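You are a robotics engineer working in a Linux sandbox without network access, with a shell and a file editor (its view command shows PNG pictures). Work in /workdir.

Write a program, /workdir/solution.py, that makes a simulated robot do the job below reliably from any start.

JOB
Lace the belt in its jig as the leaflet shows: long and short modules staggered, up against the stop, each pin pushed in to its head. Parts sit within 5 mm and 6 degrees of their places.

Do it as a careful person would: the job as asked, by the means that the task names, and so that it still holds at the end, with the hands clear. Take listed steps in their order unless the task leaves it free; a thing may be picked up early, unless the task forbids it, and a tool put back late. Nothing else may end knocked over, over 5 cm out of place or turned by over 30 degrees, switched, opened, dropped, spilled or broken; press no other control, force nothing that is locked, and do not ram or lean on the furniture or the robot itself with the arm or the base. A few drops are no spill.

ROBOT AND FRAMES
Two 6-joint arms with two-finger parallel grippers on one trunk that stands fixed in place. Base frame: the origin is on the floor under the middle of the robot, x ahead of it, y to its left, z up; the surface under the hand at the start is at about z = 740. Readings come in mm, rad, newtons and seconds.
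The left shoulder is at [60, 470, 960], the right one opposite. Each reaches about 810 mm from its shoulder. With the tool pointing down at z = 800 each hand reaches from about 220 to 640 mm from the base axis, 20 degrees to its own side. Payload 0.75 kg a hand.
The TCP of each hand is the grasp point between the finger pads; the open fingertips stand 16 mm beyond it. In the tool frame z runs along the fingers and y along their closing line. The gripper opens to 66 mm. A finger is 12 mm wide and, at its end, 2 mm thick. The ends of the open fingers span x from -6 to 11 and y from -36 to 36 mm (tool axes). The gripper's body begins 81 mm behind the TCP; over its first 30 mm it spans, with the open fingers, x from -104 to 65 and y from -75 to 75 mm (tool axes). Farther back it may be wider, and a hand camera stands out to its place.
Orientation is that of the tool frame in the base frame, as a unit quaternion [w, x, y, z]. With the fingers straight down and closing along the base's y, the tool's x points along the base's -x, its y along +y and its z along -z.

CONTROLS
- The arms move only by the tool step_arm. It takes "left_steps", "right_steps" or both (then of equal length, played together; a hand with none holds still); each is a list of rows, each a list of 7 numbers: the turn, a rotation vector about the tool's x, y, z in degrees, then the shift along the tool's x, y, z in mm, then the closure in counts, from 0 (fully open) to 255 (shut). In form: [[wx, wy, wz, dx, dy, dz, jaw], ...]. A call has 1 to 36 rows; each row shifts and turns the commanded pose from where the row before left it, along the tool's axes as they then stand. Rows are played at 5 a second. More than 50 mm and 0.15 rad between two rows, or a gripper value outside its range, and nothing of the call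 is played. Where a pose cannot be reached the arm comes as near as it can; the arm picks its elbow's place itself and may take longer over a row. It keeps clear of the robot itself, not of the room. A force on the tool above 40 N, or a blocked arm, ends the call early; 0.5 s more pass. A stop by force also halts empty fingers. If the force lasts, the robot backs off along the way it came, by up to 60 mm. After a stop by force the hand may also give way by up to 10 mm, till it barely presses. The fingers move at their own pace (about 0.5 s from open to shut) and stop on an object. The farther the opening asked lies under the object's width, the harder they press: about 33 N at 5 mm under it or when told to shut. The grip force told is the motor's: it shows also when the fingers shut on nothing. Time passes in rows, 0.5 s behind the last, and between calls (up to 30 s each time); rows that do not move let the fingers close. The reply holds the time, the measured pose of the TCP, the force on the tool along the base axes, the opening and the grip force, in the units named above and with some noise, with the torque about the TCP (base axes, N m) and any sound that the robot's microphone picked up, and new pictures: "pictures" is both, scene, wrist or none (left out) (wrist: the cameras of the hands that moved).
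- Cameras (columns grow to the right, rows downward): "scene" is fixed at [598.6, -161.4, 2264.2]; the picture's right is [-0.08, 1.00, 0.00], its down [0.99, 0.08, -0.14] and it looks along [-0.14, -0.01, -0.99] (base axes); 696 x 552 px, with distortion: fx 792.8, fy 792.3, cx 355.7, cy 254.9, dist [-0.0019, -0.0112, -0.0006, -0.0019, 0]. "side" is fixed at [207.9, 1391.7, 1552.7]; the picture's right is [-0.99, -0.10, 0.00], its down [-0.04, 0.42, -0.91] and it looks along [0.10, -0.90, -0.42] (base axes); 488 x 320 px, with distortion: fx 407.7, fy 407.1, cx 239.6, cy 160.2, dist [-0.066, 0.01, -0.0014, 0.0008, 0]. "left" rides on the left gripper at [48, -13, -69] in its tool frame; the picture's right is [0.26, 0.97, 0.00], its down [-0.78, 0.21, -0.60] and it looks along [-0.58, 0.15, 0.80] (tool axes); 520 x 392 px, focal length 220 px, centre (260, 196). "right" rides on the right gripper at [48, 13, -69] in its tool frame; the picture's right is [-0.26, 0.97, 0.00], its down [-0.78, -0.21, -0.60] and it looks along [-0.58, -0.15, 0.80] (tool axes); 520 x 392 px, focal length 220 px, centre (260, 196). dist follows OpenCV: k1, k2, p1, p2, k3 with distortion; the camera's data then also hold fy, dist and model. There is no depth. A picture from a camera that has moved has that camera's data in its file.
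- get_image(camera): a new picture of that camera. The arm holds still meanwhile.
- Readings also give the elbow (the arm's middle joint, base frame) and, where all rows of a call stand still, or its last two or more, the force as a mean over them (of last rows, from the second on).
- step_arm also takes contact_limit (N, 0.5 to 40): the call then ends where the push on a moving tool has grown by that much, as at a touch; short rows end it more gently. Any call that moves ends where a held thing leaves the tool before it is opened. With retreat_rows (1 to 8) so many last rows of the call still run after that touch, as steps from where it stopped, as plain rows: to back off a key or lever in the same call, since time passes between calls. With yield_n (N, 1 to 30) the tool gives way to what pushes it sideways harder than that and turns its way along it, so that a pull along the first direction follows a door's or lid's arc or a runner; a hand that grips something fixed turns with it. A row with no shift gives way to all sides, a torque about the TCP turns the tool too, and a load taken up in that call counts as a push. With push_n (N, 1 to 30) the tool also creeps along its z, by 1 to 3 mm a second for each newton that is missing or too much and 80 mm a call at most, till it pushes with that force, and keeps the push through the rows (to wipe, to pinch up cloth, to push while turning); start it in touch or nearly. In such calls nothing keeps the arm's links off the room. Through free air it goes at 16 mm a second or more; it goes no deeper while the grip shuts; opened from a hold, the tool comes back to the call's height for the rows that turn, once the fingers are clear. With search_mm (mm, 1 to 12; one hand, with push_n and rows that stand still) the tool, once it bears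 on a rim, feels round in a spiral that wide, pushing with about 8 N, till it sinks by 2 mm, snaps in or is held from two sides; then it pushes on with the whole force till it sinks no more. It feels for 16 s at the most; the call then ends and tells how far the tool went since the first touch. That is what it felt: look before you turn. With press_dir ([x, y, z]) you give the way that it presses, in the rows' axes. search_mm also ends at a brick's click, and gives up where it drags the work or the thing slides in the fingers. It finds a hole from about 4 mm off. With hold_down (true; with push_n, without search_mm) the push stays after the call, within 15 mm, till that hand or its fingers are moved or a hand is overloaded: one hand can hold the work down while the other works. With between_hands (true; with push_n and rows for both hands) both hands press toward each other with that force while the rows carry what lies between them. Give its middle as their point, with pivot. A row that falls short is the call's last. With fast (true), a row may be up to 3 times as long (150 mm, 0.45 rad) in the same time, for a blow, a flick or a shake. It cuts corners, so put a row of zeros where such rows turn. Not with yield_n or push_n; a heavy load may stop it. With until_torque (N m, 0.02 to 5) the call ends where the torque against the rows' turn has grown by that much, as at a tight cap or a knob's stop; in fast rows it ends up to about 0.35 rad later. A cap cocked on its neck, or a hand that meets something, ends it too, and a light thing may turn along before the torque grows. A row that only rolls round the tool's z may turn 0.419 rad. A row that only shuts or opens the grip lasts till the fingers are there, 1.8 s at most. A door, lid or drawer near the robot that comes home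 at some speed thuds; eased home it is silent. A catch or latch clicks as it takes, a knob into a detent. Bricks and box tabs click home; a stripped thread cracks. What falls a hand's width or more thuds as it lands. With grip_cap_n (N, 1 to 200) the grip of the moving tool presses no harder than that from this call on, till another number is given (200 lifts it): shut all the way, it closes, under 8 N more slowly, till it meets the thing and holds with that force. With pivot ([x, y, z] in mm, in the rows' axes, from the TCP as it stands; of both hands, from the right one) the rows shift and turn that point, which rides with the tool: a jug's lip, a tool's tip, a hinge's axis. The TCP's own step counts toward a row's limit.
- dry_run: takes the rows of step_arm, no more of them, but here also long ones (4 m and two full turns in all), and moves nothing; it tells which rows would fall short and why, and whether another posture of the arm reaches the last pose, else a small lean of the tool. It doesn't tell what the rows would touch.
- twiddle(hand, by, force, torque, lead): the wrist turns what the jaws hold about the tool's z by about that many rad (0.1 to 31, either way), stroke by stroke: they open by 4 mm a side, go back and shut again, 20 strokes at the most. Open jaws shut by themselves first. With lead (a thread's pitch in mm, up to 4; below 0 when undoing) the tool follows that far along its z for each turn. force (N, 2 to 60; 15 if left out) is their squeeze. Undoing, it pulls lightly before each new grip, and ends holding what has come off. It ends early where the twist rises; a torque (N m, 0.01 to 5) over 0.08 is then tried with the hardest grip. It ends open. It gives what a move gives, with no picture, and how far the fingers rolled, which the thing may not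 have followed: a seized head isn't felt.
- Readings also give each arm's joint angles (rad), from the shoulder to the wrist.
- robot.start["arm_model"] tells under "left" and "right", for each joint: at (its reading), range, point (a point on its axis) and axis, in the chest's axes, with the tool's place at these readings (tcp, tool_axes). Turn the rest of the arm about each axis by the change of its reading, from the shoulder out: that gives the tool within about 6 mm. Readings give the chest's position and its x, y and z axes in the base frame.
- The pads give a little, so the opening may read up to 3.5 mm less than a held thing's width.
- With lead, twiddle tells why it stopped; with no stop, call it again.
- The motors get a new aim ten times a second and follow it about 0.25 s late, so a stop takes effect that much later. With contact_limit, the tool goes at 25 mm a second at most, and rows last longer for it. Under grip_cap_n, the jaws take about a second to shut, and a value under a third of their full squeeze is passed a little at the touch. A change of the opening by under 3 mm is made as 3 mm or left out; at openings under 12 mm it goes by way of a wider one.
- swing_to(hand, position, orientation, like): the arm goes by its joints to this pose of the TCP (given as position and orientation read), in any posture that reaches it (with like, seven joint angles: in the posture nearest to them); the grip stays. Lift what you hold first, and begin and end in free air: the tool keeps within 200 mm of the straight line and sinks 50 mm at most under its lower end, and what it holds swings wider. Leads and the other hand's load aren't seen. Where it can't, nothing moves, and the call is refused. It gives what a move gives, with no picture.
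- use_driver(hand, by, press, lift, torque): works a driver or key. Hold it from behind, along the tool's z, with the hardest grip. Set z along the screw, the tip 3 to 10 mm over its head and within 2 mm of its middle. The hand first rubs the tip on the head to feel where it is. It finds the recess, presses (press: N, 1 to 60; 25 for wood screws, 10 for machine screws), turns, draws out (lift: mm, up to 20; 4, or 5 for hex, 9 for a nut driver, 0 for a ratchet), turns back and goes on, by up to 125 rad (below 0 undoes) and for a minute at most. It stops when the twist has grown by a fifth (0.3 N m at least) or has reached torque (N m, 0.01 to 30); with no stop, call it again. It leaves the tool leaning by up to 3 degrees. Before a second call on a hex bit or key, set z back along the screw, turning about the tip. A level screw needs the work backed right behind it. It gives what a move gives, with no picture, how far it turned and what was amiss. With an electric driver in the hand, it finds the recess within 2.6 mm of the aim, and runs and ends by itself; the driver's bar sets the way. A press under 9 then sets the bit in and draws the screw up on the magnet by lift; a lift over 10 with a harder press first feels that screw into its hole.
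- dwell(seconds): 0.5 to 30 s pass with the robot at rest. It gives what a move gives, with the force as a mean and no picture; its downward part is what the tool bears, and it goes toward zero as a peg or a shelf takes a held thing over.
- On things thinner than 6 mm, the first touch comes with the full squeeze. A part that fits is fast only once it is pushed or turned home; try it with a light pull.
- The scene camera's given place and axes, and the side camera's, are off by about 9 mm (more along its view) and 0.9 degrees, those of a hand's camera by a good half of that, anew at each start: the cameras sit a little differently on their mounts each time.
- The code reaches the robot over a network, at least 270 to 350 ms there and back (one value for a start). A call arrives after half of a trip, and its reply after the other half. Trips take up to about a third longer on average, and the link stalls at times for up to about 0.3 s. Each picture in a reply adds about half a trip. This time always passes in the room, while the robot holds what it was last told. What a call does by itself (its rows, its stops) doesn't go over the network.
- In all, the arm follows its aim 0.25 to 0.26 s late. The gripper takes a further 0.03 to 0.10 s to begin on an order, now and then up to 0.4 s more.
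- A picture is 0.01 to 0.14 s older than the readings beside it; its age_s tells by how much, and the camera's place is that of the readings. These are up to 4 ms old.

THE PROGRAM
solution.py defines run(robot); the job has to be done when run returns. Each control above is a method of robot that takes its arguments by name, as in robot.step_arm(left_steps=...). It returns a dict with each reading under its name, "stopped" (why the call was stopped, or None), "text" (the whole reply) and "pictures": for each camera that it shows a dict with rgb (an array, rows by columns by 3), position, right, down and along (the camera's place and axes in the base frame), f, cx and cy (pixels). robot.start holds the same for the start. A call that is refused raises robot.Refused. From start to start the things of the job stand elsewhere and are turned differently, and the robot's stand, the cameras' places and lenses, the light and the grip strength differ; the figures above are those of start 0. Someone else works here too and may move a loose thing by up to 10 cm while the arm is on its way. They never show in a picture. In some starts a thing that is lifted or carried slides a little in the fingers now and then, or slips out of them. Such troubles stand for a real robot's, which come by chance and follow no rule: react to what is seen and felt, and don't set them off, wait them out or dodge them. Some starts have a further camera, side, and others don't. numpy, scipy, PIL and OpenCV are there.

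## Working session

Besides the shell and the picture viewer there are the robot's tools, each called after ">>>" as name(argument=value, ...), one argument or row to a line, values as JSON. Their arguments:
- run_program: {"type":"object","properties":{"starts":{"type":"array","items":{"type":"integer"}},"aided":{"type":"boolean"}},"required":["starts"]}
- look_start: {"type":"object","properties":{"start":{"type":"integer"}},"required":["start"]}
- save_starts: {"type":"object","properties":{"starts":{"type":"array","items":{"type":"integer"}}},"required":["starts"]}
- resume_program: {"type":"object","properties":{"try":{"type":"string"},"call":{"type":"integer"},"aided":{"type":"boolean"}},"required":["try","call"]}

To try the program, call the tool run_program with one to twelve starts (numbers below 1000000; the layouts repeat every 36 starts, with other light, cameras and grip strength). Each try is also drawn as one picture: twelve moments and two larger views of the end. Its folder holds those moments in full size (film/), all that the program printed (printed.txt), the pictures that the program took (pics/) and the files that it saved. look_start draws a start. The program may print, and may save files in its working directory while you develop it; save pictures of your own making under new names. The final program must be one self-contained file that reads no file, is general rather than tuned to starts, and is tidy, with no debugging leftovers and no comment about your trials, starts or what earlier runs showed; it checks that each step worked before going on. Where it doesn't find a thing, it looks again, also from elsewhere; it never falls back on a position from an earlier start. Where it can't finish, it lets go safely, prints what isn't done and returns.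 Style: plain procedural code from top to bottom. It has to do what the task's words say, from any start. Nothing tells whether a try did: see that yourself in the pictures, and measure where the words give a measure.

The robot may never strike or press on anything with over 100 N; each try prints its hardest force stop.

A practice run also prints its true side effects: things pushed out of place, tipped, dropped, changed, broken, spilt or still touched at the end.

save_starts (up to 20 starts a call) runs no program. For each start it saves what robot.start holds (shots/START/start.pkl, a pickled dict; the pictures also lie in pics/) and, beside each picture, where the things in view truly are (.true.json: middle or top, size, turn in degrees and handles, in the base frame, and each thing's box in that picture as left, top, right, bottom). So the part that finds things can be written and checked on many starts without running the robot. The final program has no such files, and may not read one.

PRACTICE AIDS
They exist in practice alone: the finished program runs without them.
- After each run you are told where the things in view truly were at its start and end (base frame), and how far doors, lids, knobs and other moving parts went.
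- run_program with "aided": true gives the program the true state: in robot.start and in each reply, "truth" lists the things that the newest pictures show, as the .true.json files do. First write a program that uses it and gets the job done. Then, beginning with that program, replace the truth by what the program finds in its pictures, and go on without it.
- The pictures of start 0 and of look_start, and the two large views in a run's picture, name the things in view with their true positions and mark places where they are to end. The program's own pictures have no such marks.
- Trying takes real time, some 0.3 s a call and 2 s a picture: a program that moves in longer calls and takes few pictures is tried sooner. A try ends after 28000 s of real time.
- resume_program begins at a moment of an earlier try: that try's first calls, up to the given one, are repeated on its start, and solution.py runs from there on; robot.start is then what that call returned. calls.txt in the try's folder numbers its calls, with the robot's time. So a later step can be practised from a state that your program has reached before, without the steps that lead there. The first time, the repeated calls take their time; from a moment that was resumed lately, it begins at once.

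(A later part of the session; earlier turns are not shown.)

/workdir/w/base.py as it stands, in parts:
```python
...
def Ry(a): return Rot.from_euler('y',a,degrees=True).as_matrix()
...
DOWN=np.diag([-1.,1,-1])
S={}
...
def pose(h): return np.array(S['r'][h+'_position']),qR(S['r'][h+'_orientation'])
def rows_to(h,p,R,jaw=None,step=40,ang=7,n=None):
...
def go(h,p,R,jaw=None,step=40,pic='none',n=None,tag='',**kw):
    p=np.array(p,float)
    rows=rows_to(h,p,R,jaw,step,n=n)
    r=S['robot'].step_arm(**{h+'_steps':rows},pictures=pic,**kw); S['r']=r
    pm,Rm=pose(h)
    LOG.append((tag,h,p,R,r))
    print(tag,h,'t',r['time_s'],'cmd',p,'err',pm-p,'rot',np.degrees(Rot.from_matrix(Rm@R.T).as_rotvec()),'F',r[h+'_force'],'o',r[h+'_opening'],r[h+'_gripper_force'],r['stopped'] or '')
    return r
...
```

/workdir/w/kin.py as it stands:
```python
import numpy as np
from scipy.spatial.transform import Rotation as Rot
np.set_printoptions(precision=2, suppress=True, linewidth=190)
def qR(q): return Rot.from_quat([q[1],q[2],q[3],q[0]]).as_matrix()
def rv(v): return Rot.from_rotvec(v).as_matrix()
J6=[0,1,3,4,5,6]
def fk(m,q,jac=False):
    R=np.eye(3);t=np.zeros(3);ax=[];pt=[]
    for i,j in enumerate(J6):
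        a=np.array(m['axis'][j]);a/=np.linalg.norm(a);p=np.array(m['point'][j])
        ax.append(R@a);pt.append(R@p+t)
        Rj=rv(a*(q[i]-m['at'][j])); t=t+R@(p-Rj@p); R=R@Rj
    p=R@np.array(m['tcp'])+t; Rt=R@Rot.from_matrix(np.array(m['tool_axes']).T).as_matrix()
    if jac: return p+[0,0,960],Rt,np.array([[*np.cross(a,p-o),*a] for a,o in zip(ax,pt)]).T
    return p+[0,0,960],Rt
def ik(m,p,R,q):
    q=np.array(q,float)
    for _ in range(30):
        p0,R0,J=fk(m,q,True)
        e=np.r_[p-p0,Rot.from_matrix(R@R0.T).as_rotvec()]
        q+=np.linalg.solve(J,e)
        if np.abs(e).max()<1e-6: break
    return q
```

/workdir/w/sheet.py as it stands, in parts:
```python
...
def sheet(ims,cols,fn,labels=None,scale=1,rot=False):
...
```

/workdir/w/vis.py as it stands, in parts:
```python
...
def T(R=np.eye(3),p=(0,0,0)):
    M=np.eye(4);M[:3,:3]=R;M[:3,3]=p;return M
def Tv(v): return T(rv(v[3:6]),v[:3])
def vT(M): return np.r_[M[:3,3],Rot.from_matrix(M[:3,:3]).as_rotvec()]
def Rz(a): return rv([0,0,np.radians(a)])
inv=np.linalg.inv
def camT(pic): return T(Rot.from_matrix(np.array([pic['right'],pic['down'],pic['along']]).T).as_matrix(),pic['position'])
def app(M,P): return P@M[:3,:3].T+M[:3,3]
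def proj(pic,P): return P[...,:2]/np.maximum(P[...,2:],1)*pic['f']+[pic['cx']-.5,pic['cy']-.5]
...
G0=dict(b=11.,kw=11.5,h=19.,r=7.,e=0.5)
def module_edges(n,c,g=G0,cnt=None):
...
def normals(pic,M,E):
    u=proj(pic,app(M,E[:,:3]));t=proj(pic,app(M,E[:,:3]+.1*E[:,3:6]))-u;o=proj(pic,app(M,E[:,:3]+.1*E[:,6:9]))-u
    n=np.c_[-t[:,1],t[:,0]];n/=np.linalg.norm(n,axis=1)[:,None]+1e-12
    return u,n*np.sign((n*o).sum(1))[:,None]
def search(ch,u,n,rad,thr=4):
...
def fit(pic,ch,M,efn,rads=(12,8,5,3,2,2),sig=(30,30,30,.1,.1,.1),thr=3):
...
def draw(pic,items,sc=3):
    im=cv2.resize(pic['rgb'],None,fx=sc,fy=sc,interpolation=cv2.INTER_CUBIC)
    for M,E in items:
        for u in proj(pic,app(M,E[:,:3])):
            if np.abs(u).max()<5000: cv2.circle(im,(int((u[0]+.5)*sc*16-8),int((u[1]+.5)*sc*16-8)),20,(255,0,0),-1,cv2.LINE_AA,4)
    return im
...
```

View /workdir/w/a.png

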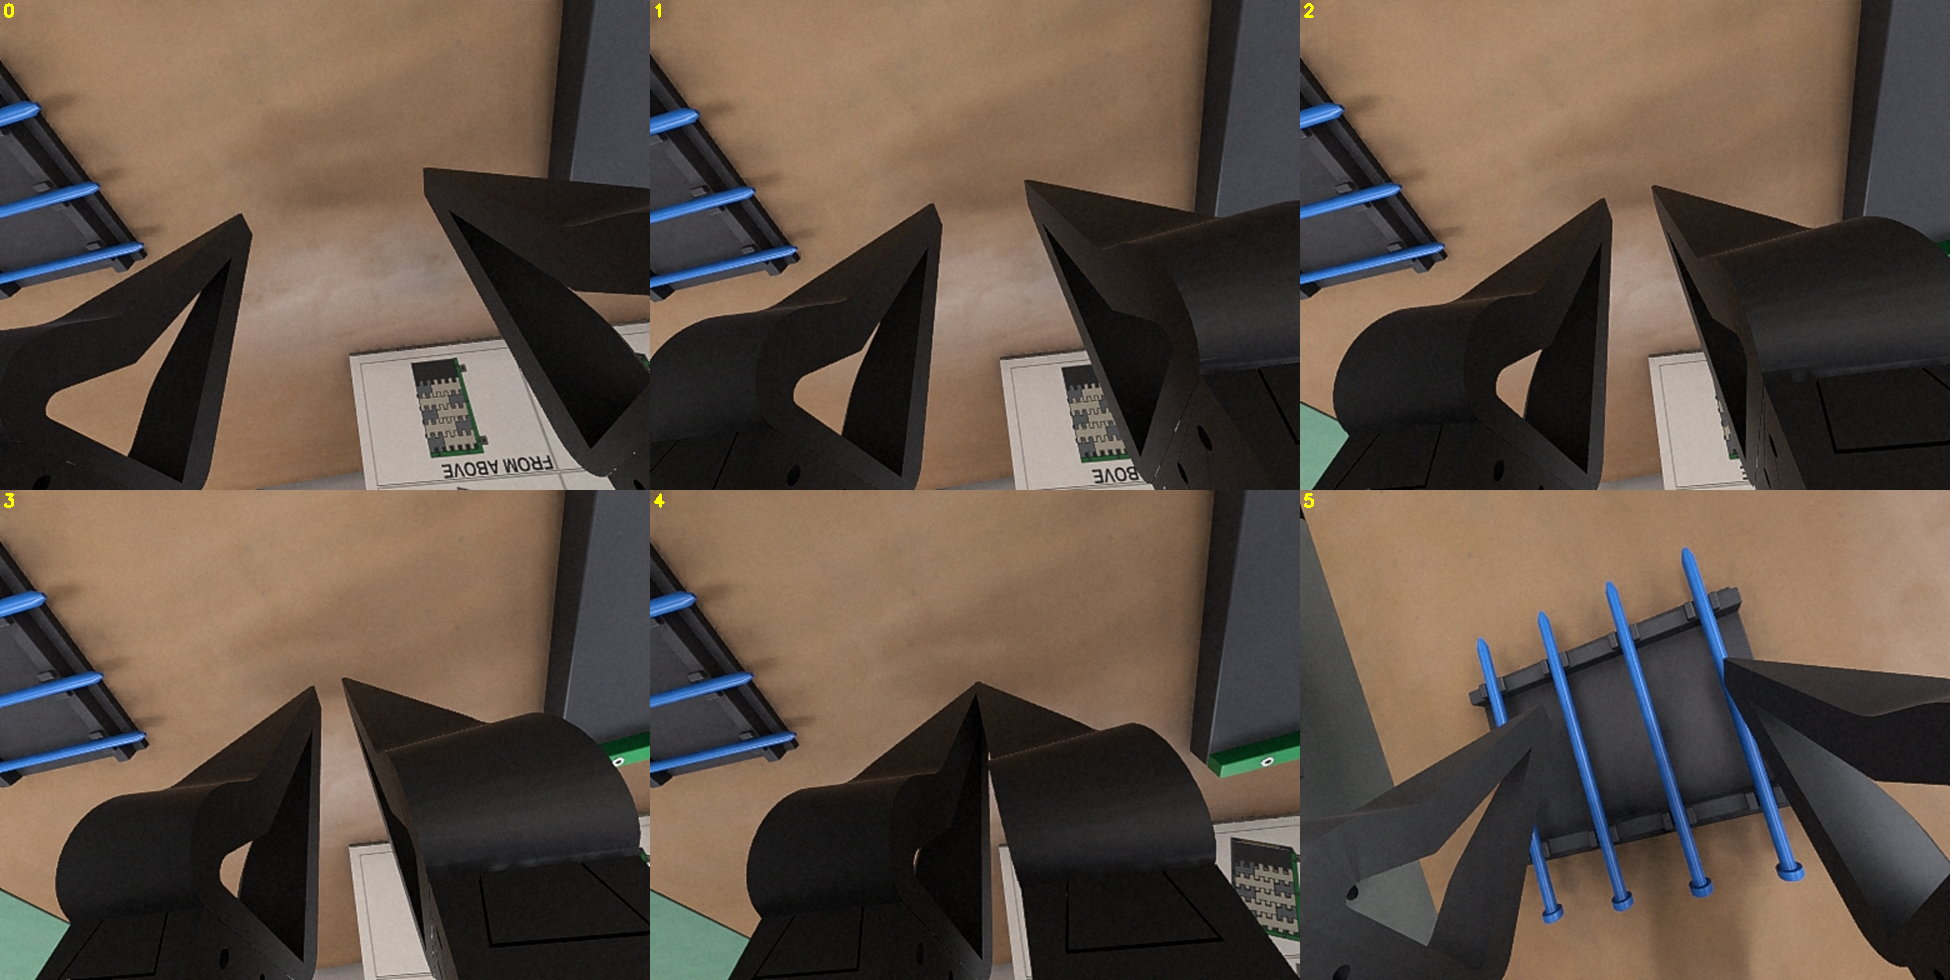

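```bash
cd /workdir; cat > w/t6.py <<'EOF'
import sys; sys.path.insert(0,'w')
from vis import *; from sheet import sheet
import pickle
L=pickle.load(open('runs/005_start0/log.pkl','rb'))
def toolT(r,h): return T(qR(r[h+'_orientation']),r[h+'_position'])
X=np.mean([vT(inv(toolT(L[i][4],'right'))@camT(L[i][4]['pictures']['right'])) for i in range(114,140)],0);print(X, Tv(X))
XL=np.mean([vT(inv(toolT(s,'left'))@camT(s['pictures']['left'])) for s in [pickle.load(open(f'shots/{k}/start.pkl','rb')) for k in range(36)]],0);print(Tv(XL))
print([(pickle.load(open(f'shots/{k}/start.pkl','rb'))['pictures']['left']['f'],pickle.load(open(f'shots/{k}/start.pkl','rb'))['pictures']['right']['f']) for k in range(6)])
pic=L[114][4]['pictures']['right'];C=Tv(X)
def ray(u): d=C[:3,:3]@np.r_[(np.array(u)/1.25-[260,196])/pic['f'],1];return d
# rear tip corners of both fingers
d1,d2=ray((241.5,213)),ray((424,168));s=np.linalg.lstsq(np.c_[-d1,d2],[0,67,0],rcond=None)[0];mid=(s[0]*d1+s[1]*d2)/2;print('tip',C[:3,3]+mid)
o=C[:3,3]-(C[:3,3]+mid)*[0,1,0]
for u,y in [((252,235),-33),((424,194),33),((222,400),-33),((530,377),33),((241.5,213),-33.5),((424,168),33.5)]:
    d=ray(u);print(u,o+d*(y-o[1])/d[1])
EOF
time python3 w/t6.py
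```

```text
[ 48.15  12.8  -69.7   -0.45  -0.58   1.76] [[ -0.26  -0.78  -0.58  48.15]
 [  0.97  -0.21  -0.15  12.8 ]
 [ -0.    -0.6    0.8  -69.7 ]
 [  0.     0.     0.     1.  ]]
[[  0.26  -0.78  -0.58  47.77]
 [  0.97   0.21   0.15 -12.59]
 [ -0.    -0.6    0.8  -69.89]
 [  0.     0.     0.     1.  ]]
[(219.5, 219.5), (219.5, 219.5), (219.5, 219.5), (219.5, 219.5), (219.5, 219.5), (219.5, 219.5)]
tip [ 6.34  2.84 20.11]
(252, 235) [ -3.04 -33.    18.45]
(424, 194) [-3.35 33.   20.04]
(222, 400) [-14.22 -33.   -37.97]
(530, 377) [ -7.8  33.  -44.4]
(241.5, 213) [  6.27 -33.5   20.08]
(424, 168) [ 6.4  33.5  20.14]
real	0m0.975s
user	0m0.566s
sys	0m0.282s
```

```bash
cd /workdir; cat > w/t7.py <<'EOF'
import sys; sys.path.insert(0,'w')
from vis import *; from sheet import sheet
import pickle
def toolT(r,h): return T(qR(r[h+'_orientation']),r[h+'_position'])
def fed(g,o):
    xf,xr,t,xf1,y1,xr2,y3,y0=g;E=[]
    def sg(a,b,nn,k,m=.08):
        a=np.array(a,float);b=np.array(b,float);s=np.linspace(m,1-m,k)[:,None]
        return np.hstack([a+s*(b-a),np.tile((b-a)/np.linalg.norm(b-a),(k,1)),np.tile(nn,(k,1))])
    for s in(-1,1):
        y=o/2+y0
        E+=[sg([xf,s*y,16],[xf1,s*(y+y1),-24],[-.3,-s,0],24),sg([xf,s*y,16],[xr,s*y,16],[0,0,1],8,.15),sg([xr,s*(y+t),16],[xr2,s*(y+y3),-9],[1,s*.2,.2],20)]
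    return np.vstack(E)
def red(pic): return -cv2.GaussianBlur(pic['rgb'][...,0].astype(np.float32),(0,0),.7)
L=pickle.load(open('runs/005_start0/log.pkl','rb'));L4=pickle.load(open('runs/004_start9/log.pkl','rb'))
g=np.array([-4.7,4.7,1.,-9,0,14,10,0.])
pic=L[114][4]['pictures']['right'];M=T(p=(0,0,0))
X0=inv(toolT(L[114][4],'right'))@camT(pic)
# shape from one start with several openings
D=[(L[i][4]['pictures']['right'],L[i][4]['right_opening'],0) for i in (114,115,116,117)]+[(L4[i][4]['pictures']['left'],L4[i][4]['left_opening'],1) for i in(21,23,25)]+[(L4[i][4]['pictures']['right'],66,2) for i in(15,16)]
Ms=[inv(X0)@T(p=(1.6,2.84,4.1)),inv(inv(toolT(L4[21][4],'left'))@camT(L4[21][4]['pictures']['left'])),inv(inv(toolT(L4[15][4],'right'))@camT(L4[15][4]['pictures']['right']))]
M0=[inv(X0),Ms[1].copy(),Ms[2].copy()]
def init(pic,M,g,o=66):
    best=None;ch=red(pic)
    for dx in(-6,-2,2,6):
        for dy in(-6,-2,2,6):
            r=fit(pic,ch,M@T(p=(dx,dy,0)),lambda c:fed(g,o),rads=(8,5,3,2),sig=(20,20,20,.002,.002,.002),thr=5)
            if best is None or r[1]>best[1]: best=r
    return best
def bundle(D,Ms,M0,g,rads):
  for rad in rads:
    Q=[]
    for pic,o,k in D:
        u,n=normals(pic,Ms[k],fed(g,o));d,ok,_=search(red(pic),u,n,rad,5);Q.append((u+d[:,None]*n,n,ok))
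    def f(x):
        r=[]
        for (pic,o,k),(q,n,ok) in zip(D,Q):
            r.append((((proj(pic,app(M0[k]@Tv(x[8+6*k:14+6*k]),fed(x[:8],o)[:,:3]))-q)*n).sum(1))[ok])
        return np.concatenate(r+[(x[8:].reshape(-1,6)/[12,12,12,.03,.03,.03]).ravel(),[x[7]*10,x[4]*10]])
    r=least_squares(f,np.r_[g,np.concatenate([vT(inv(a)@b) for a,b in zip(M0,Ms)])],loss='cauchy',f_scale=rad/4,max_nfev=10,x_scale='jac')
    g=r.x[:8];Ms=[a@Tv(r.x[8+6*k:14+6*k]) for k,a in enumerate(M0)];print(g,np.median(np.abs(r.fun)))
  return g,Ms
g,m_=bundle(D[:4],Ms[:1],M0[:1],g,(16,10,6,4,2));Ms[0]=m_[0]
for k,i in((1,4),(2,7)): Ms[k]=init(D[i][0],M0[k],g)[0]
g,Ms=bundle(D,Ms,M0,g,(4,2,2))
print([vT(inv(a)@b)*[1,1,1,57,57,57] for a,b in zip(M0,Ms)])
sheet([draw(p,[(Ms[k],fed(g,o))],2)[200:700] for p,o,k in D[::2]][:4],2,'w/a.png',scale=.8)
A=[]
for s in range(36):
    st=pickle.load(open(f'shots/{s}/start.pkl','rb'))
    for h in('left','right'):
        pic=st['pictures'][h];M=inv(camT(pic))@toolT(st,h);r=init(pic,M,g);A.append(np.r_[vT(inv(M)@r[0])[:3],r[1],inv(M)[:3,3]])
A=np.array(A);k=A[:,3]>.6;print(k.sum(),A[k].mean(0),A[k].std(0),np.abs(A[k]).max(0),A[::2].std(0),A[::2].mean(0),A[1::2].mean(0))
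EOF
time python3 w/t7.py
```

```text
[ -3.17   6.9    2.53 -14.44   2.73  11.66  17.14   0.05] 0.1330343695818128
[ -3.1    6.75   1.89 -17.07   3.84  12.16  11.15   0.01] 0.11387491738180167
[ -3.12   6.75   2.01 -17.34   3.98  11.84  12.79  -0.01] 0.10719988998811444
[ -3.09   6.68   2.24 -17.32   3.98  11.83  12.98  -0.01] 0.10095286919515298
[ -3.08   6.73   2.14 -17.36   3.99  11.76  13.15  -0.01] 0.10207794768936243
[ -3.09   6.61   2.41 -17.37   3.99  11.87  12.89  -0.02] 0.09925055969932967
[ -3.09   6.66   2.3  -17.39   4.    11.84  12.93  -0.02] 0.08786433020794907
[ -3.09   6.66   2.31 -17.4    4.    11.84  12.94  -0.02] 0.09126666566422917
[array([ 0.04,  3.03,  3.2 , -0.31, -0.  , -0.18]), array([-1.99, -1.33,  6.2 , -0.27, -0.53,  0.36]), array([ 1.89, -3.88, -0.1 ,  0.32,  0.4 , -0.51])]
71 [  0.49  -0.97   0.3    0.97  47.71   0.18 -69.86] [ 3.83  3.05  4.86  0.03  0.52 12.57  0.52] [ 8.85  7.98 12.54  1.   48.67 13.53 70.41] [3.88 3.41 6.29 0.1  0.74 0.39 0.76] [ -0.19  -0.81   1.11   0.96  47.77 -12.59 -69.89] [  1.22  -0.92  -0.01   0.96  47.73  12.57 -69.78]
real	0m18.983s
user	0m19.213s
sys	0m0.137s
```

View /workdir/w/a.png

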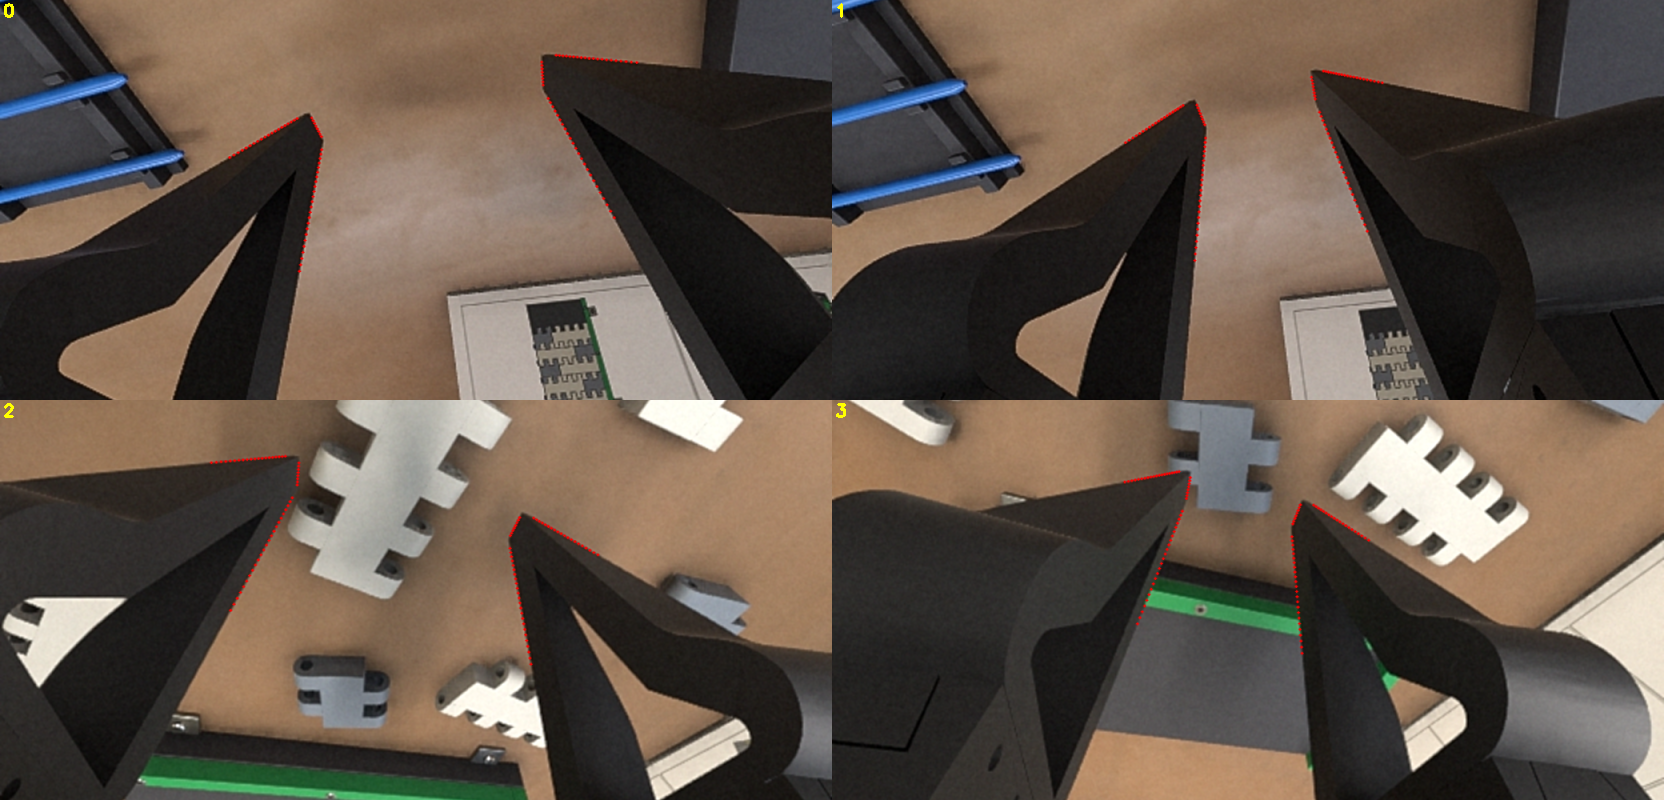

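```bash
cd /workdir; cat > w/t8.py <<'EOF'
import sys; sys.path.insert(0,'w')
from vis import *; from sheet import sheet
import pickle,json
G0.update(b=11.4,kw=11.5)
L=pickle.load(open('runs/005_start0/log.pkl','rb'));C5=pickle.load(open('w/c5.pkl','rb'))
m=pickle.load(open('shots/0/start.pkl','rb'))['arm_model']['right']
def toolT(r,h): return T(qR(r[h+'_orientation']),r[h+'_position'])
def sg(a,b,nn,k,m=.04):
    a=np.array(a,float);b=np.array(b,float);s=np.linspace(m,1-m,k)[:,None]
    return np.hstack([a+s*(b-a),np.tile((b-a)/np.linalg.norm(b-a),(k,1)),np.tile(nn,(k,1))])
def jig(g,c):
    W,Lp,w,hr,H,ws=g;A=[];B=[]
    def face(out,a,b,n,lo,hi,k):
        vis=np.dot(np.array(n)[:2],c[:2]-np.array(a))>0
        z=lo if vis else hi
        out.append(sg([*a,z],[*b,z],[0,0,-1] if vis else n,k))
    face(A,(0,0),(0,-Lp),(1,0,0),0,hr,50);face(A,(-w,ws),(-w,-Lp),(-1,0,0),0,hr,50)
    face(A,(0,0),(W,0),(0,-1,0),0,hr,30);face(A,(-w,ws),(W,ws),(0,1,0),0,hr,30)
    face(A,(W,0),(W,ws),(1,0,0),0,hr,6);face(A,(-w,-Lp),(0,-Lp),(0,-1,0),0,hr,6)
    face(B,(W,0),(W,-Lp),(1,0,0),-H,0,50);face(B,(0,-Lp),(W,-Lp),(0,-1,0),-H,0,30)
    return np.vstack(A),np.vstack(B)
def pin(g,c):
    r,lc,rt,rh,th=g;E=[]
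    d=np.hypot(c[1],c[2]);u=np.array([0,c[1],c[2]])/d;v=np.array([0,-u[2],u[1]])
    for s in(-1,1):
        n=lambda r:s*v*np.sqrt(1-(r/d)**2)+u*r/d
        E+=[sg([-76+lc+2,0,0]+r*n(r),[76-th-6,0,0]+r*n(r),n(r),30),sg([-76,0,0]+rt*n(rt),[-76+lc,0,0]+r*n(r),n(r),5,.2),sg([76-th,0,0]+rh*n(rh),[76,0,0]+rh*n(rh),n(rh),3,.3)]
    sx=np.sign(c[0]-76)
    for a in(-.6,-.3,0,.3,.6):
        rad=-sx*u*np.cos(a)+v*np.sin(a);E.append([[*([76,0,0]+rh*rad),*np.cross([1,0,0],rad),1,0,0]])
    sx=np.sign(c[0]+76);E.append([[*([-76,0,0]+rt*u*sx),*v,-1,0,0]]*2)
    return np.vstack(E)
def chans(pic):
    im=cv2.GaussianBlur(pic['rgb'].astype(np.float32),(0,0),.7);R,G,B=im.transpose(2,0,1)
    return dict(m=B-.4*R,g=G-R,p=B-R)
th=json.load(open('shots/0/pics/000_scene.true.json'))['things']
mods=[(t['centre'],t['yaw'],8 if 'long' in t['name'] else 4) for t in th if 'module' in t['name']];pins=[t['centre'] for t in th if 'pin' in t['name']]
views=list(range(120,143))
Q={i:ik(m,toolT(L[i][4],'right')[:3,3],toolT(L[i][4],'right')[:3,:3],np.array(L[i][4]['right_joint angles'])[J6]) for i in views}
X0=inv(toolT(L[114][4],'right'))@camT(L[114][4]['pictures']['right'])
def kin(i,k):
    p,R=fk(m,Q[i]+k[:6]);return T(R,p)@Tv(k[6:12])@X0
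r=least_squares(lambda k:np.r_[np.concatenate([vT(inv(C5[i])@kin(i,k))*[1,1,1,300,300,300] for i in C5]),k/([.03]*6+[4]*3+[.01]*3)],np.zeros(12));print(r.x*([57.3]*6+[1]*3+[57.3]*3))
cams={i:kin(i,r.x) for i in views}
x=np.r_[150,265,10,9,20,10, 530.6,-198.1,-90, 3,7,1,5,4, np.ravel([[p[0],p[1],y] for p,y,n in mods]),np.ravel([[p[0],p[1],-97] for p in pins]),759,np.zeros(6*len(views))];x0=x.copy();N=57
CH={i:chans(L[i][4]['pictures']['right']) for i in views}
def items(x,j,cref=None):
    i=views[j];Ci=inv(cams[i]@Tv(x[N+6*j:N+6+6*j]));c=cams[i][:3,3];out=[]
    W=T(Rz(x[8]),(x[6],x[7],740+x[4]));A,B=jig(x[:6],app(inv(T(Rz(-90),(530.6,-198,760))),c));out+=[(Ci@W,A,'g'),(Ci@W,B,'p')]
    if 124<=i<=132:
      for k,(p,y,n) in enumerate(mods):
        W=T(Rz(x[16+3*k]),(x[14+3*k],x[15+3*k],740));key=(j,k)
        if key not in MC: MC[key]=module_edges(n,app(inv(W),c))[::2]
        out.append((Ci@W,MC[key],'m'))
    if i>=136:
      for k in range(4):
        W=T(Rz(x[46+3*k]),(x[44+3*k],x[45+3*k],x[56]));out.append((Ci@W,pin(x[9:14],app(inv(W),c)),'p'))
    return out
MC={}
from scipy.sparse import lil_matrix
for rad in (10,7,4,3,2,2):
    D=[]
    for j,i in enumerate(views):
        pic=L[i][4]['pictures']['right'];d_=[]
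        for M,E,ch in items(x,j):
            u,n=normals(pic,M,E);d,ok,_=search(CH[i][ch],u,n,rad,6);ok&=app(M,E[:,:3])[:,2]>30;d_.append((u+d[:,None]*n,n,ok))
        D.append(d_)
    def fv(x,j):
        pic=L[views[j]][4]['pictures']['right']
        return np.concatenate([(((proj(pic,app(M,E[:,:3]))-q)*n).sum(1)+(.25 if ch=='m' else 0))[ok] for (M,E,ch),(q,n,ok) in zip(items(x,j),D[j])])
    sig=np.r_[[50]*14,[.3]*30,[.3]*13,np.tile([10,10,10,.03,.03,.03],len(views))]*3
    for it in range(2):
        Hh=np.diag(1/sig**2);b=(x-x0)/sig**2;al=[]
        for j in range(len(views)):
            r0=fv(x,j);idx=list(range(N))+list(range(N+6*j,N+6*j+6));J=np.zeros((len(r0),len(idx)))
            for a,k in enumerate(idx):
                xx=x.copy();xx[k]+=1e-5;J[:,a]=(fv(xx,j)-r0)/1e-5
            w=1/(1+(r0/(rad/5))**2);Hh[np.ix_(idx,idx)]+=J.T@(J*w[:,None]);b[idx]+=J.T@(w*r0);al.append(r0)
        x-=np.linalg.solve(Hh,b)
    print(x[:14],np.median(np.abs(np.concatenate(al))))
print(x[44:57])
pickle.dump({i:(Q[i],cams[i]@Tv(x[N+6*j:N+6+6*j]),np.linalg.inv(Hh)[N+6*j:N+6+6*j,N+6*j:N+6+6*j]) for j,i in enumerate(views)},open('w/c5b.pkl','wb'))
sheet([draw(L[views[j]][4]['pictures']['right'],[(M,E) for M,E,_ in items(x,j)],2) for j in (3,14,17,20)],2,'w/a.png',scale=.9)
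EOF
time python3 w/t8.py
```

```text
[-1.22 -0.01 -0.79  2.01  2.    2.52  1.64 -3.22 -1.06  0.17  0.09  0.28]
[ 152.14  266.03   10.2    11.8    18.81   10.25  531.53 -198.75  -89.8     2.94    3.97    1.23    3.17  -19.42] 0.2513371666707907
[ 151.67  265.69   10.45   12.1    18.3    10.28  531.32 -199.04  -89.9     2.95    4.98    1.12    5.    -23.07] 0.16450640530031596
[ 151.49  265.42   10.52   12.11   18.26   10.42  531.12 -199.12  -89.95    2.95    5.02    1.2     5.27  -35.68] 0.15205753946057893
[ 151.46  265.37   10.53   12.11   18.25   10.44  531.07 -199.13  -89.95    2.94    5.05    1.2     5.03  -11.  ] 0.14654478368186158
[ 151.45  265.34   10.53   12.11   18.25   10.42  531.06 -199.16  -89.96    2.94    5.06    1.2     4.04   11.57] 0.14346101222820423
[ 151.45  265.34   10.53   12.11   18.26   10.41  531.05 -199.18  -89.96    2.93    5.06    1.19    3.74   -0.57] 0.14378584096733527
[ 298.57 -651.93  -96.61  336.32 -656.4   -96.63  374.1  -660.86  -96.66  411.89 -665.31  -96.67  758.22]
real	0m20.630s
user	0m26.997s
sys	0m0.231s
```

View /workdir/w/a.png

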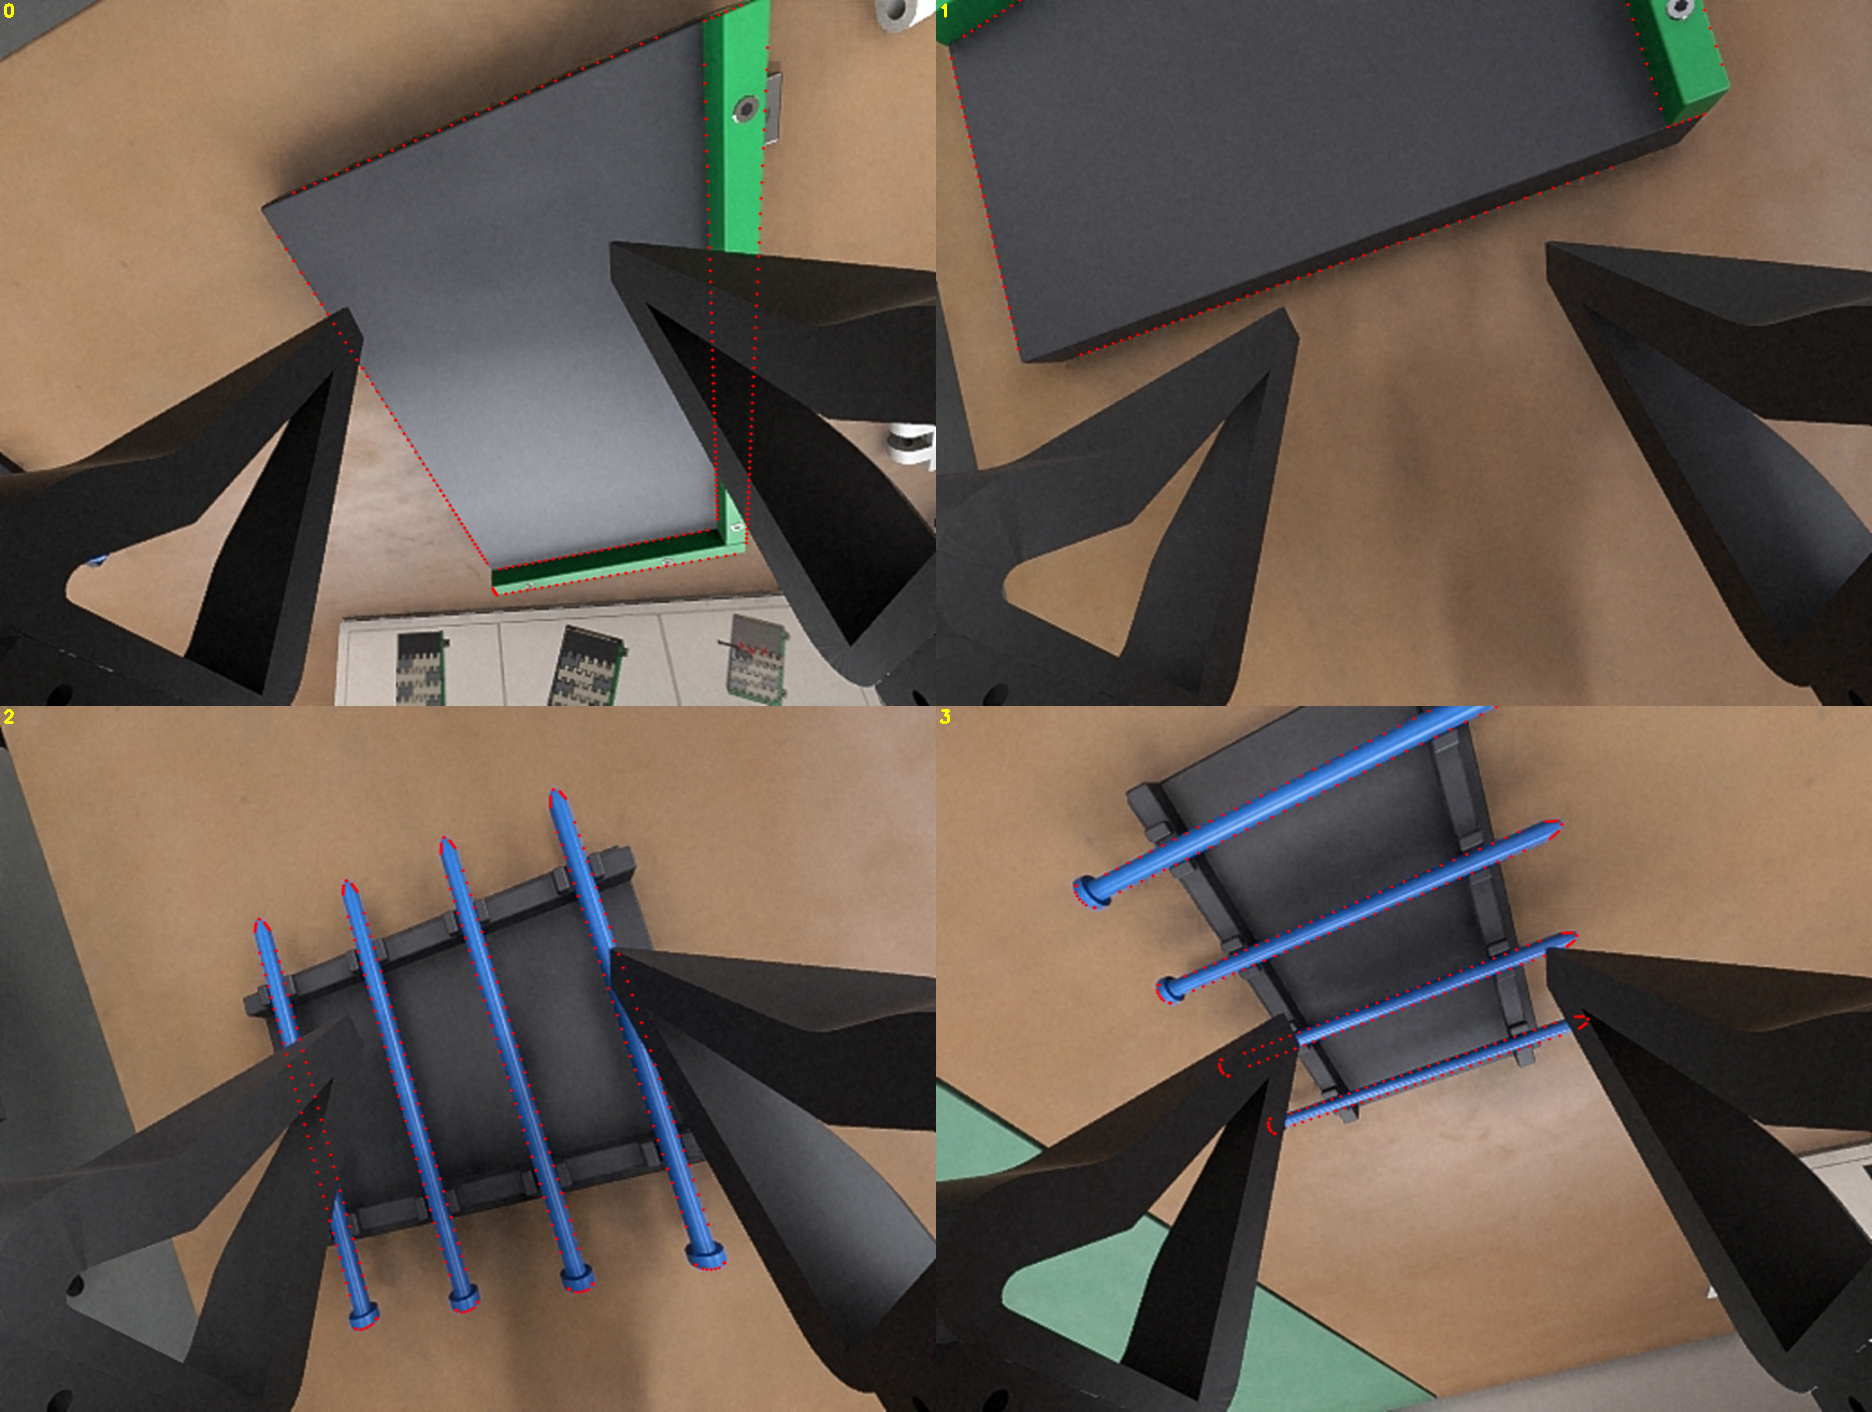

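```bash
cd /workdir; cat > w/t9.py <<'EOF'
import sys; sys.path.insert(0,'w')
from vis import *
import pickle
L=pickle.load(open('runs/005_start0/log.pkl','rb'));C=pickle.load(open('w/c5b.pkl','rb'))
m=pickle.load(open('shots/0/start.pkl','rb'))['arm_model']['right']
def toolT(r,h): return T(qR(r[h+'_orientation']),r[h+'_position'])
X0=inv(toolT(L[114][4],'right'))@camT(L[114][4]['pictures']['right'])
X=inv(inv(X0)@Tv(np.array([0.04,3.03,3.2,-.31/57,0,-.18/57])))
def tau(q):
    p,R,J=fk(m,q,True);out=np.zeros(6)
    # torque of a unit weight 90 mm behind the tcp
    c=-90*R[:,2];return np.array([(J[:3,j]+np.cross(J[3:,j],c))[2] for j in range(6)])
for i,(q,Ct,cov) in C.items():
    Tt=Ct@inv(X);qt=ik(m,Tt[:3,3],Tt[:3,:3],q)
    print(i,((qt-q)*1e3).round().astype(int),np.sign(q-C[i-1][0]).astype(int) if i>120 else '',tau(q).round().astype(int),np.sqrt(np.diag(cov))[:3]*.3)
def run(model,n,sig):
    def f(k):
        r=[]
        for i,(q,Ct,cov) in C.items():
            p,R=fk(m,q+model(i,q,k));r.append(vT(inv(Ct)@T(R,p)@X@Tv(k[-6:]))*[1,1,1,200,200,200])
        return np.r_[np.concatenate(r),k/np.r_[sig,1,1,1,.005,.005,.005]*.5]
    r=least_squares(f,np.zeros(n+6));e=r.fun[:6*len(C)].reshape(-1,6);print(r.x[:n]*1e3,r.x[n:],e.std(0))
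run(lambda i,q,k:k[:6],6,[.03]*6)
run(lambda i,q,k:k[:6]+k[6:12]*tau(q)/300,12,[.03]*12)
run(lambda i,q,k:k[:6]+k[6:12]*tau(q)/300+k[12:18]*np.sign(q-C.get(i-1,C[i])[0]),18,[.03]*18)
run(lambda i,q,k:k[:6]+k[6:12]*tau(q)/300+k[12:18]*np.sign(q-C.get(i-1,C[i])[0])+k[18:24]*np.tanh(tau(q)/15),24,[.03]*24)
EOF
time python3 w/t9.py
```

```text
120 [-19   1  -4  33  25  49]  [   0 -360 -254    2    2    0] [0.57 0.6  0.33]
121 [-20  -2  -5  37  28  45] [ 1  1  1 -1 -1  1] [   0 -365 -225    1   -1    0] [0.38 0.43 0.25]
122 [-19   0  -6  38  28  46] [-1  1 -1 -1  1 -1] [   0 -417 -230    1    1    0] [0.32 0.3  0.18]
123 [-25   1  -8  40  30  37] [ 1 -1  1 -1 -1  1] [   0 -309 -205    1    0    0] [0.27 0.22 0.14]
124 [-26   8 -12  35  29  41] [-1 -1 -1 -1  1 -1] [   0 -359 -260    1    0    0] [0.25 0.14 0.13]
125 [-25   3 -10  37  31  39] [ 1  1 -1 -1 -1  1] [   0 -380 -229    1    1    0] [0.22 0.11 0.11]
126 [-23   4 -11  35  33  42] [ 1  1 -1  1  1  1] [   0 -429 -254    1    0    0] [0.21 0.11 0.1 ]
127 [-23   2 -10  37  32  44] [ 1  1 -1 -1  1  1] [   0 -486 -265    0    0    0] [0.16 0.11 0.08]
128 [-21  -3  -3  36  28  47] [ 1  1 -1 -1  1  1] [   0 -501 -270    0    0    0] [0.14 0.11 0.08]
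129 [-18  -2  -6  33  28  51] [ 1 -1  1  1 -1  1] [   0 -477 -258    0    1    0] [0.12 0.11 0.08]
130 [-16   7 -21  33  35  55] [-1  1 -1 -1  1  1] [   0 -547 -286    0    1    0] [0.12 0.1  0.07]
131 [-16  12 -31  31  42  54] [-1 -1  1  1 -1  1] [   0 -535 -278    1    2    0] [0.12 0.09 0.07]
132 [-14  13 -26  29  38  58] [-1 -1  1  1 -1 -1] [   0 -425 -250    1    1    0] [0.3  0.17 0.09]
133 [ -6   5 -19  19  30  79] [-1 -1  1  1 -1 -1] [   0 -335 -185   41   39    0] [0.92 0.58 0.19]
134 [ -2  18 -43   3  47 102] [ 1  1 -1  1  1  1] [   0 -378 -182   40   41    0] [1.14 0.69 0.32]
135 [-17  -6  -5  41  28  48] [-1 -1  1  1 -1 -1] [   0 -282 -130   30   51    0] [4.98 2.96 8.04]
136 [-1  4 -9 34 23 71] [-1  1 -1 -1  1 -1] [   0 -370 -182   37   54    0] [0.36 0.45 0.2 ]
137 [ -2   5 -13  32  27  74] [ 1  1 -1  1 -1 -1] [   0 -386 -165   35   55    0] [0.2  0.26 0.19]
138 [ -1   5 -11  33  26  73] [-1  1 -1 -1  1 -1] [   0 -382 -161   32   56    0] [0.22 0.25 0.21]
139 [ -4  12 -14  34  27  67] [ 1 -1  1 -1 -1  1] [   0 -345 -221    2    4    0] [0.3  0.3  0.18]
140 [-12  14 -16  36  34  55] [ 1  1  1 -1 -1 -1] [   0 -343 -214    2    1    0] [0.33 0.28 0.18]
141 [-11  15 -18  28  28  64] [ 1  1  1  1 -1 -1] [   0 -342 -212    2    2    0] [0.18 0.21 0.18]
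142 [-8 14 -7 30 21 61] [ 1 -1 -1 -1  1  1] [   0 -271 -286    2    4    0] [0.53 0.53 0.25]
[-16.09   3.8  -16.79  29.66  36.32  55.34] [-0.26 -2.48  0.82 -0.    0.    0.  ] [1.88 1.87 1.45 1.15 1.29 0.47]
[-16.29  16.18 -14.75  30.19  37.79  54.22  -0.     7.98   4.1   13.54 -20.97  -0.78] [-0.37 -2.51  0.52 -0.   -0.    0.  ] [1.76 1.84 1.29 1.11 1.34 0.38]
[-16.38  16.26 -16.02  30.06  38.53  54.3   -0.     8.39   3.01  15.19 -23.6   -0.68   0.28   0.5   -0.63  -1.17  -0.84  -1.92] [-0.48 -2.62  0.72 -0.   -0.    0.  ] [1.77 1.81 1.26 1.07 1.32 0.39]
[-16.31   8.08  -7.7   29.63  39.35  54.23   0.     8.35   3.92 -39.6   19.2   -0.64   0.29   0.47  -0.65  -1.27  -0.85  -1.77   0.    -8.08   7.7    7.95  -8.4  -12.89] [-0.52 -2.63  0.78 -0.   -0.    0.  ] [1.75 1.78 1.23 1.06 1.37 0.39]
real	0m8.077s
user	0m7.892s
sys	0m0.088s
```

```bash
cd /workdir; (cat w/base.py; sed -n '5,$p' w/kin.py) > solution.py; cat >> solution.py <<'EOF'
def run(robot):
    init(robot)
    h='right'; m=robot.start['arm_model'][h]
    rng=np.random.default_rng(0)
    p=np.array([400.,-400,900]);R=Rz(-90)@Ry(30)@DOWN
    qq=Rot.from_matrix(R).as_quat()
    S['r']=robot.swing_to(hand=h,position=list(p),orientation=[qq[3],*qq[:3]]); S[h]=[p,R,0]
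    def meas(): return ik(m,*pose(h),np.array(S['r'][h+'_joint angles'])[J6])
    def play(qs):
        rows=[]
        for q in qs: rows+=rows_to(h,*fk(m,q),n=1)
        S['r']=robot.step_arm(right_steps=rows,pictures='none'); return meas()
    go(h,[420,-400,830],R)
    q0=ik(m,np.array([420,-400,830.]),R,meas())
    E=[]
    for k in range(8):
        s=np.array([1,1,-1,1,-1,1])*(-1)**k;qc=q0+s*(.03+.001*k);E.append((qc-play([q0,qc,qc]),s))
    b=np.mean([e for e,s in E],0);d=np.mean([e*s for e,s in E],0);print(b*1e3,d*1e3)
    q=play([q0]);q=play([q+b]);out=[]
    for n in (1,2,4):
        for k in range(70):
            s=np.where(np.abs(q+b-q0)>.012,np.sign(q0-q-b),rng.choice([-1,1],6))
            a=s*(d+rng.uniform(-3,12 if n==1 else 8,6)*1e-3)
            q2=play([q+b+a]*n+[q+b]);out.append((n,(a*s-d)*1e3,(q2-q)*s*1e3));q=q2
    for n in (1,2,4):
        A=np.array([o[1] for o in out if o[0]==n]);Y=np.array([o[2] for o in out if o[0]==n])
        for j in range(6):
            print(n,j,'  '.join(f'{lo}:{Y[k,j].mean():.1f}+-{Y[k,j].std():.1f}' for lo in range(-3,12,3) if (k:=(A[:,j]>=lo)&(A[:,j]<lo+3)).any()))
EOF
```

```text
(no output)
```

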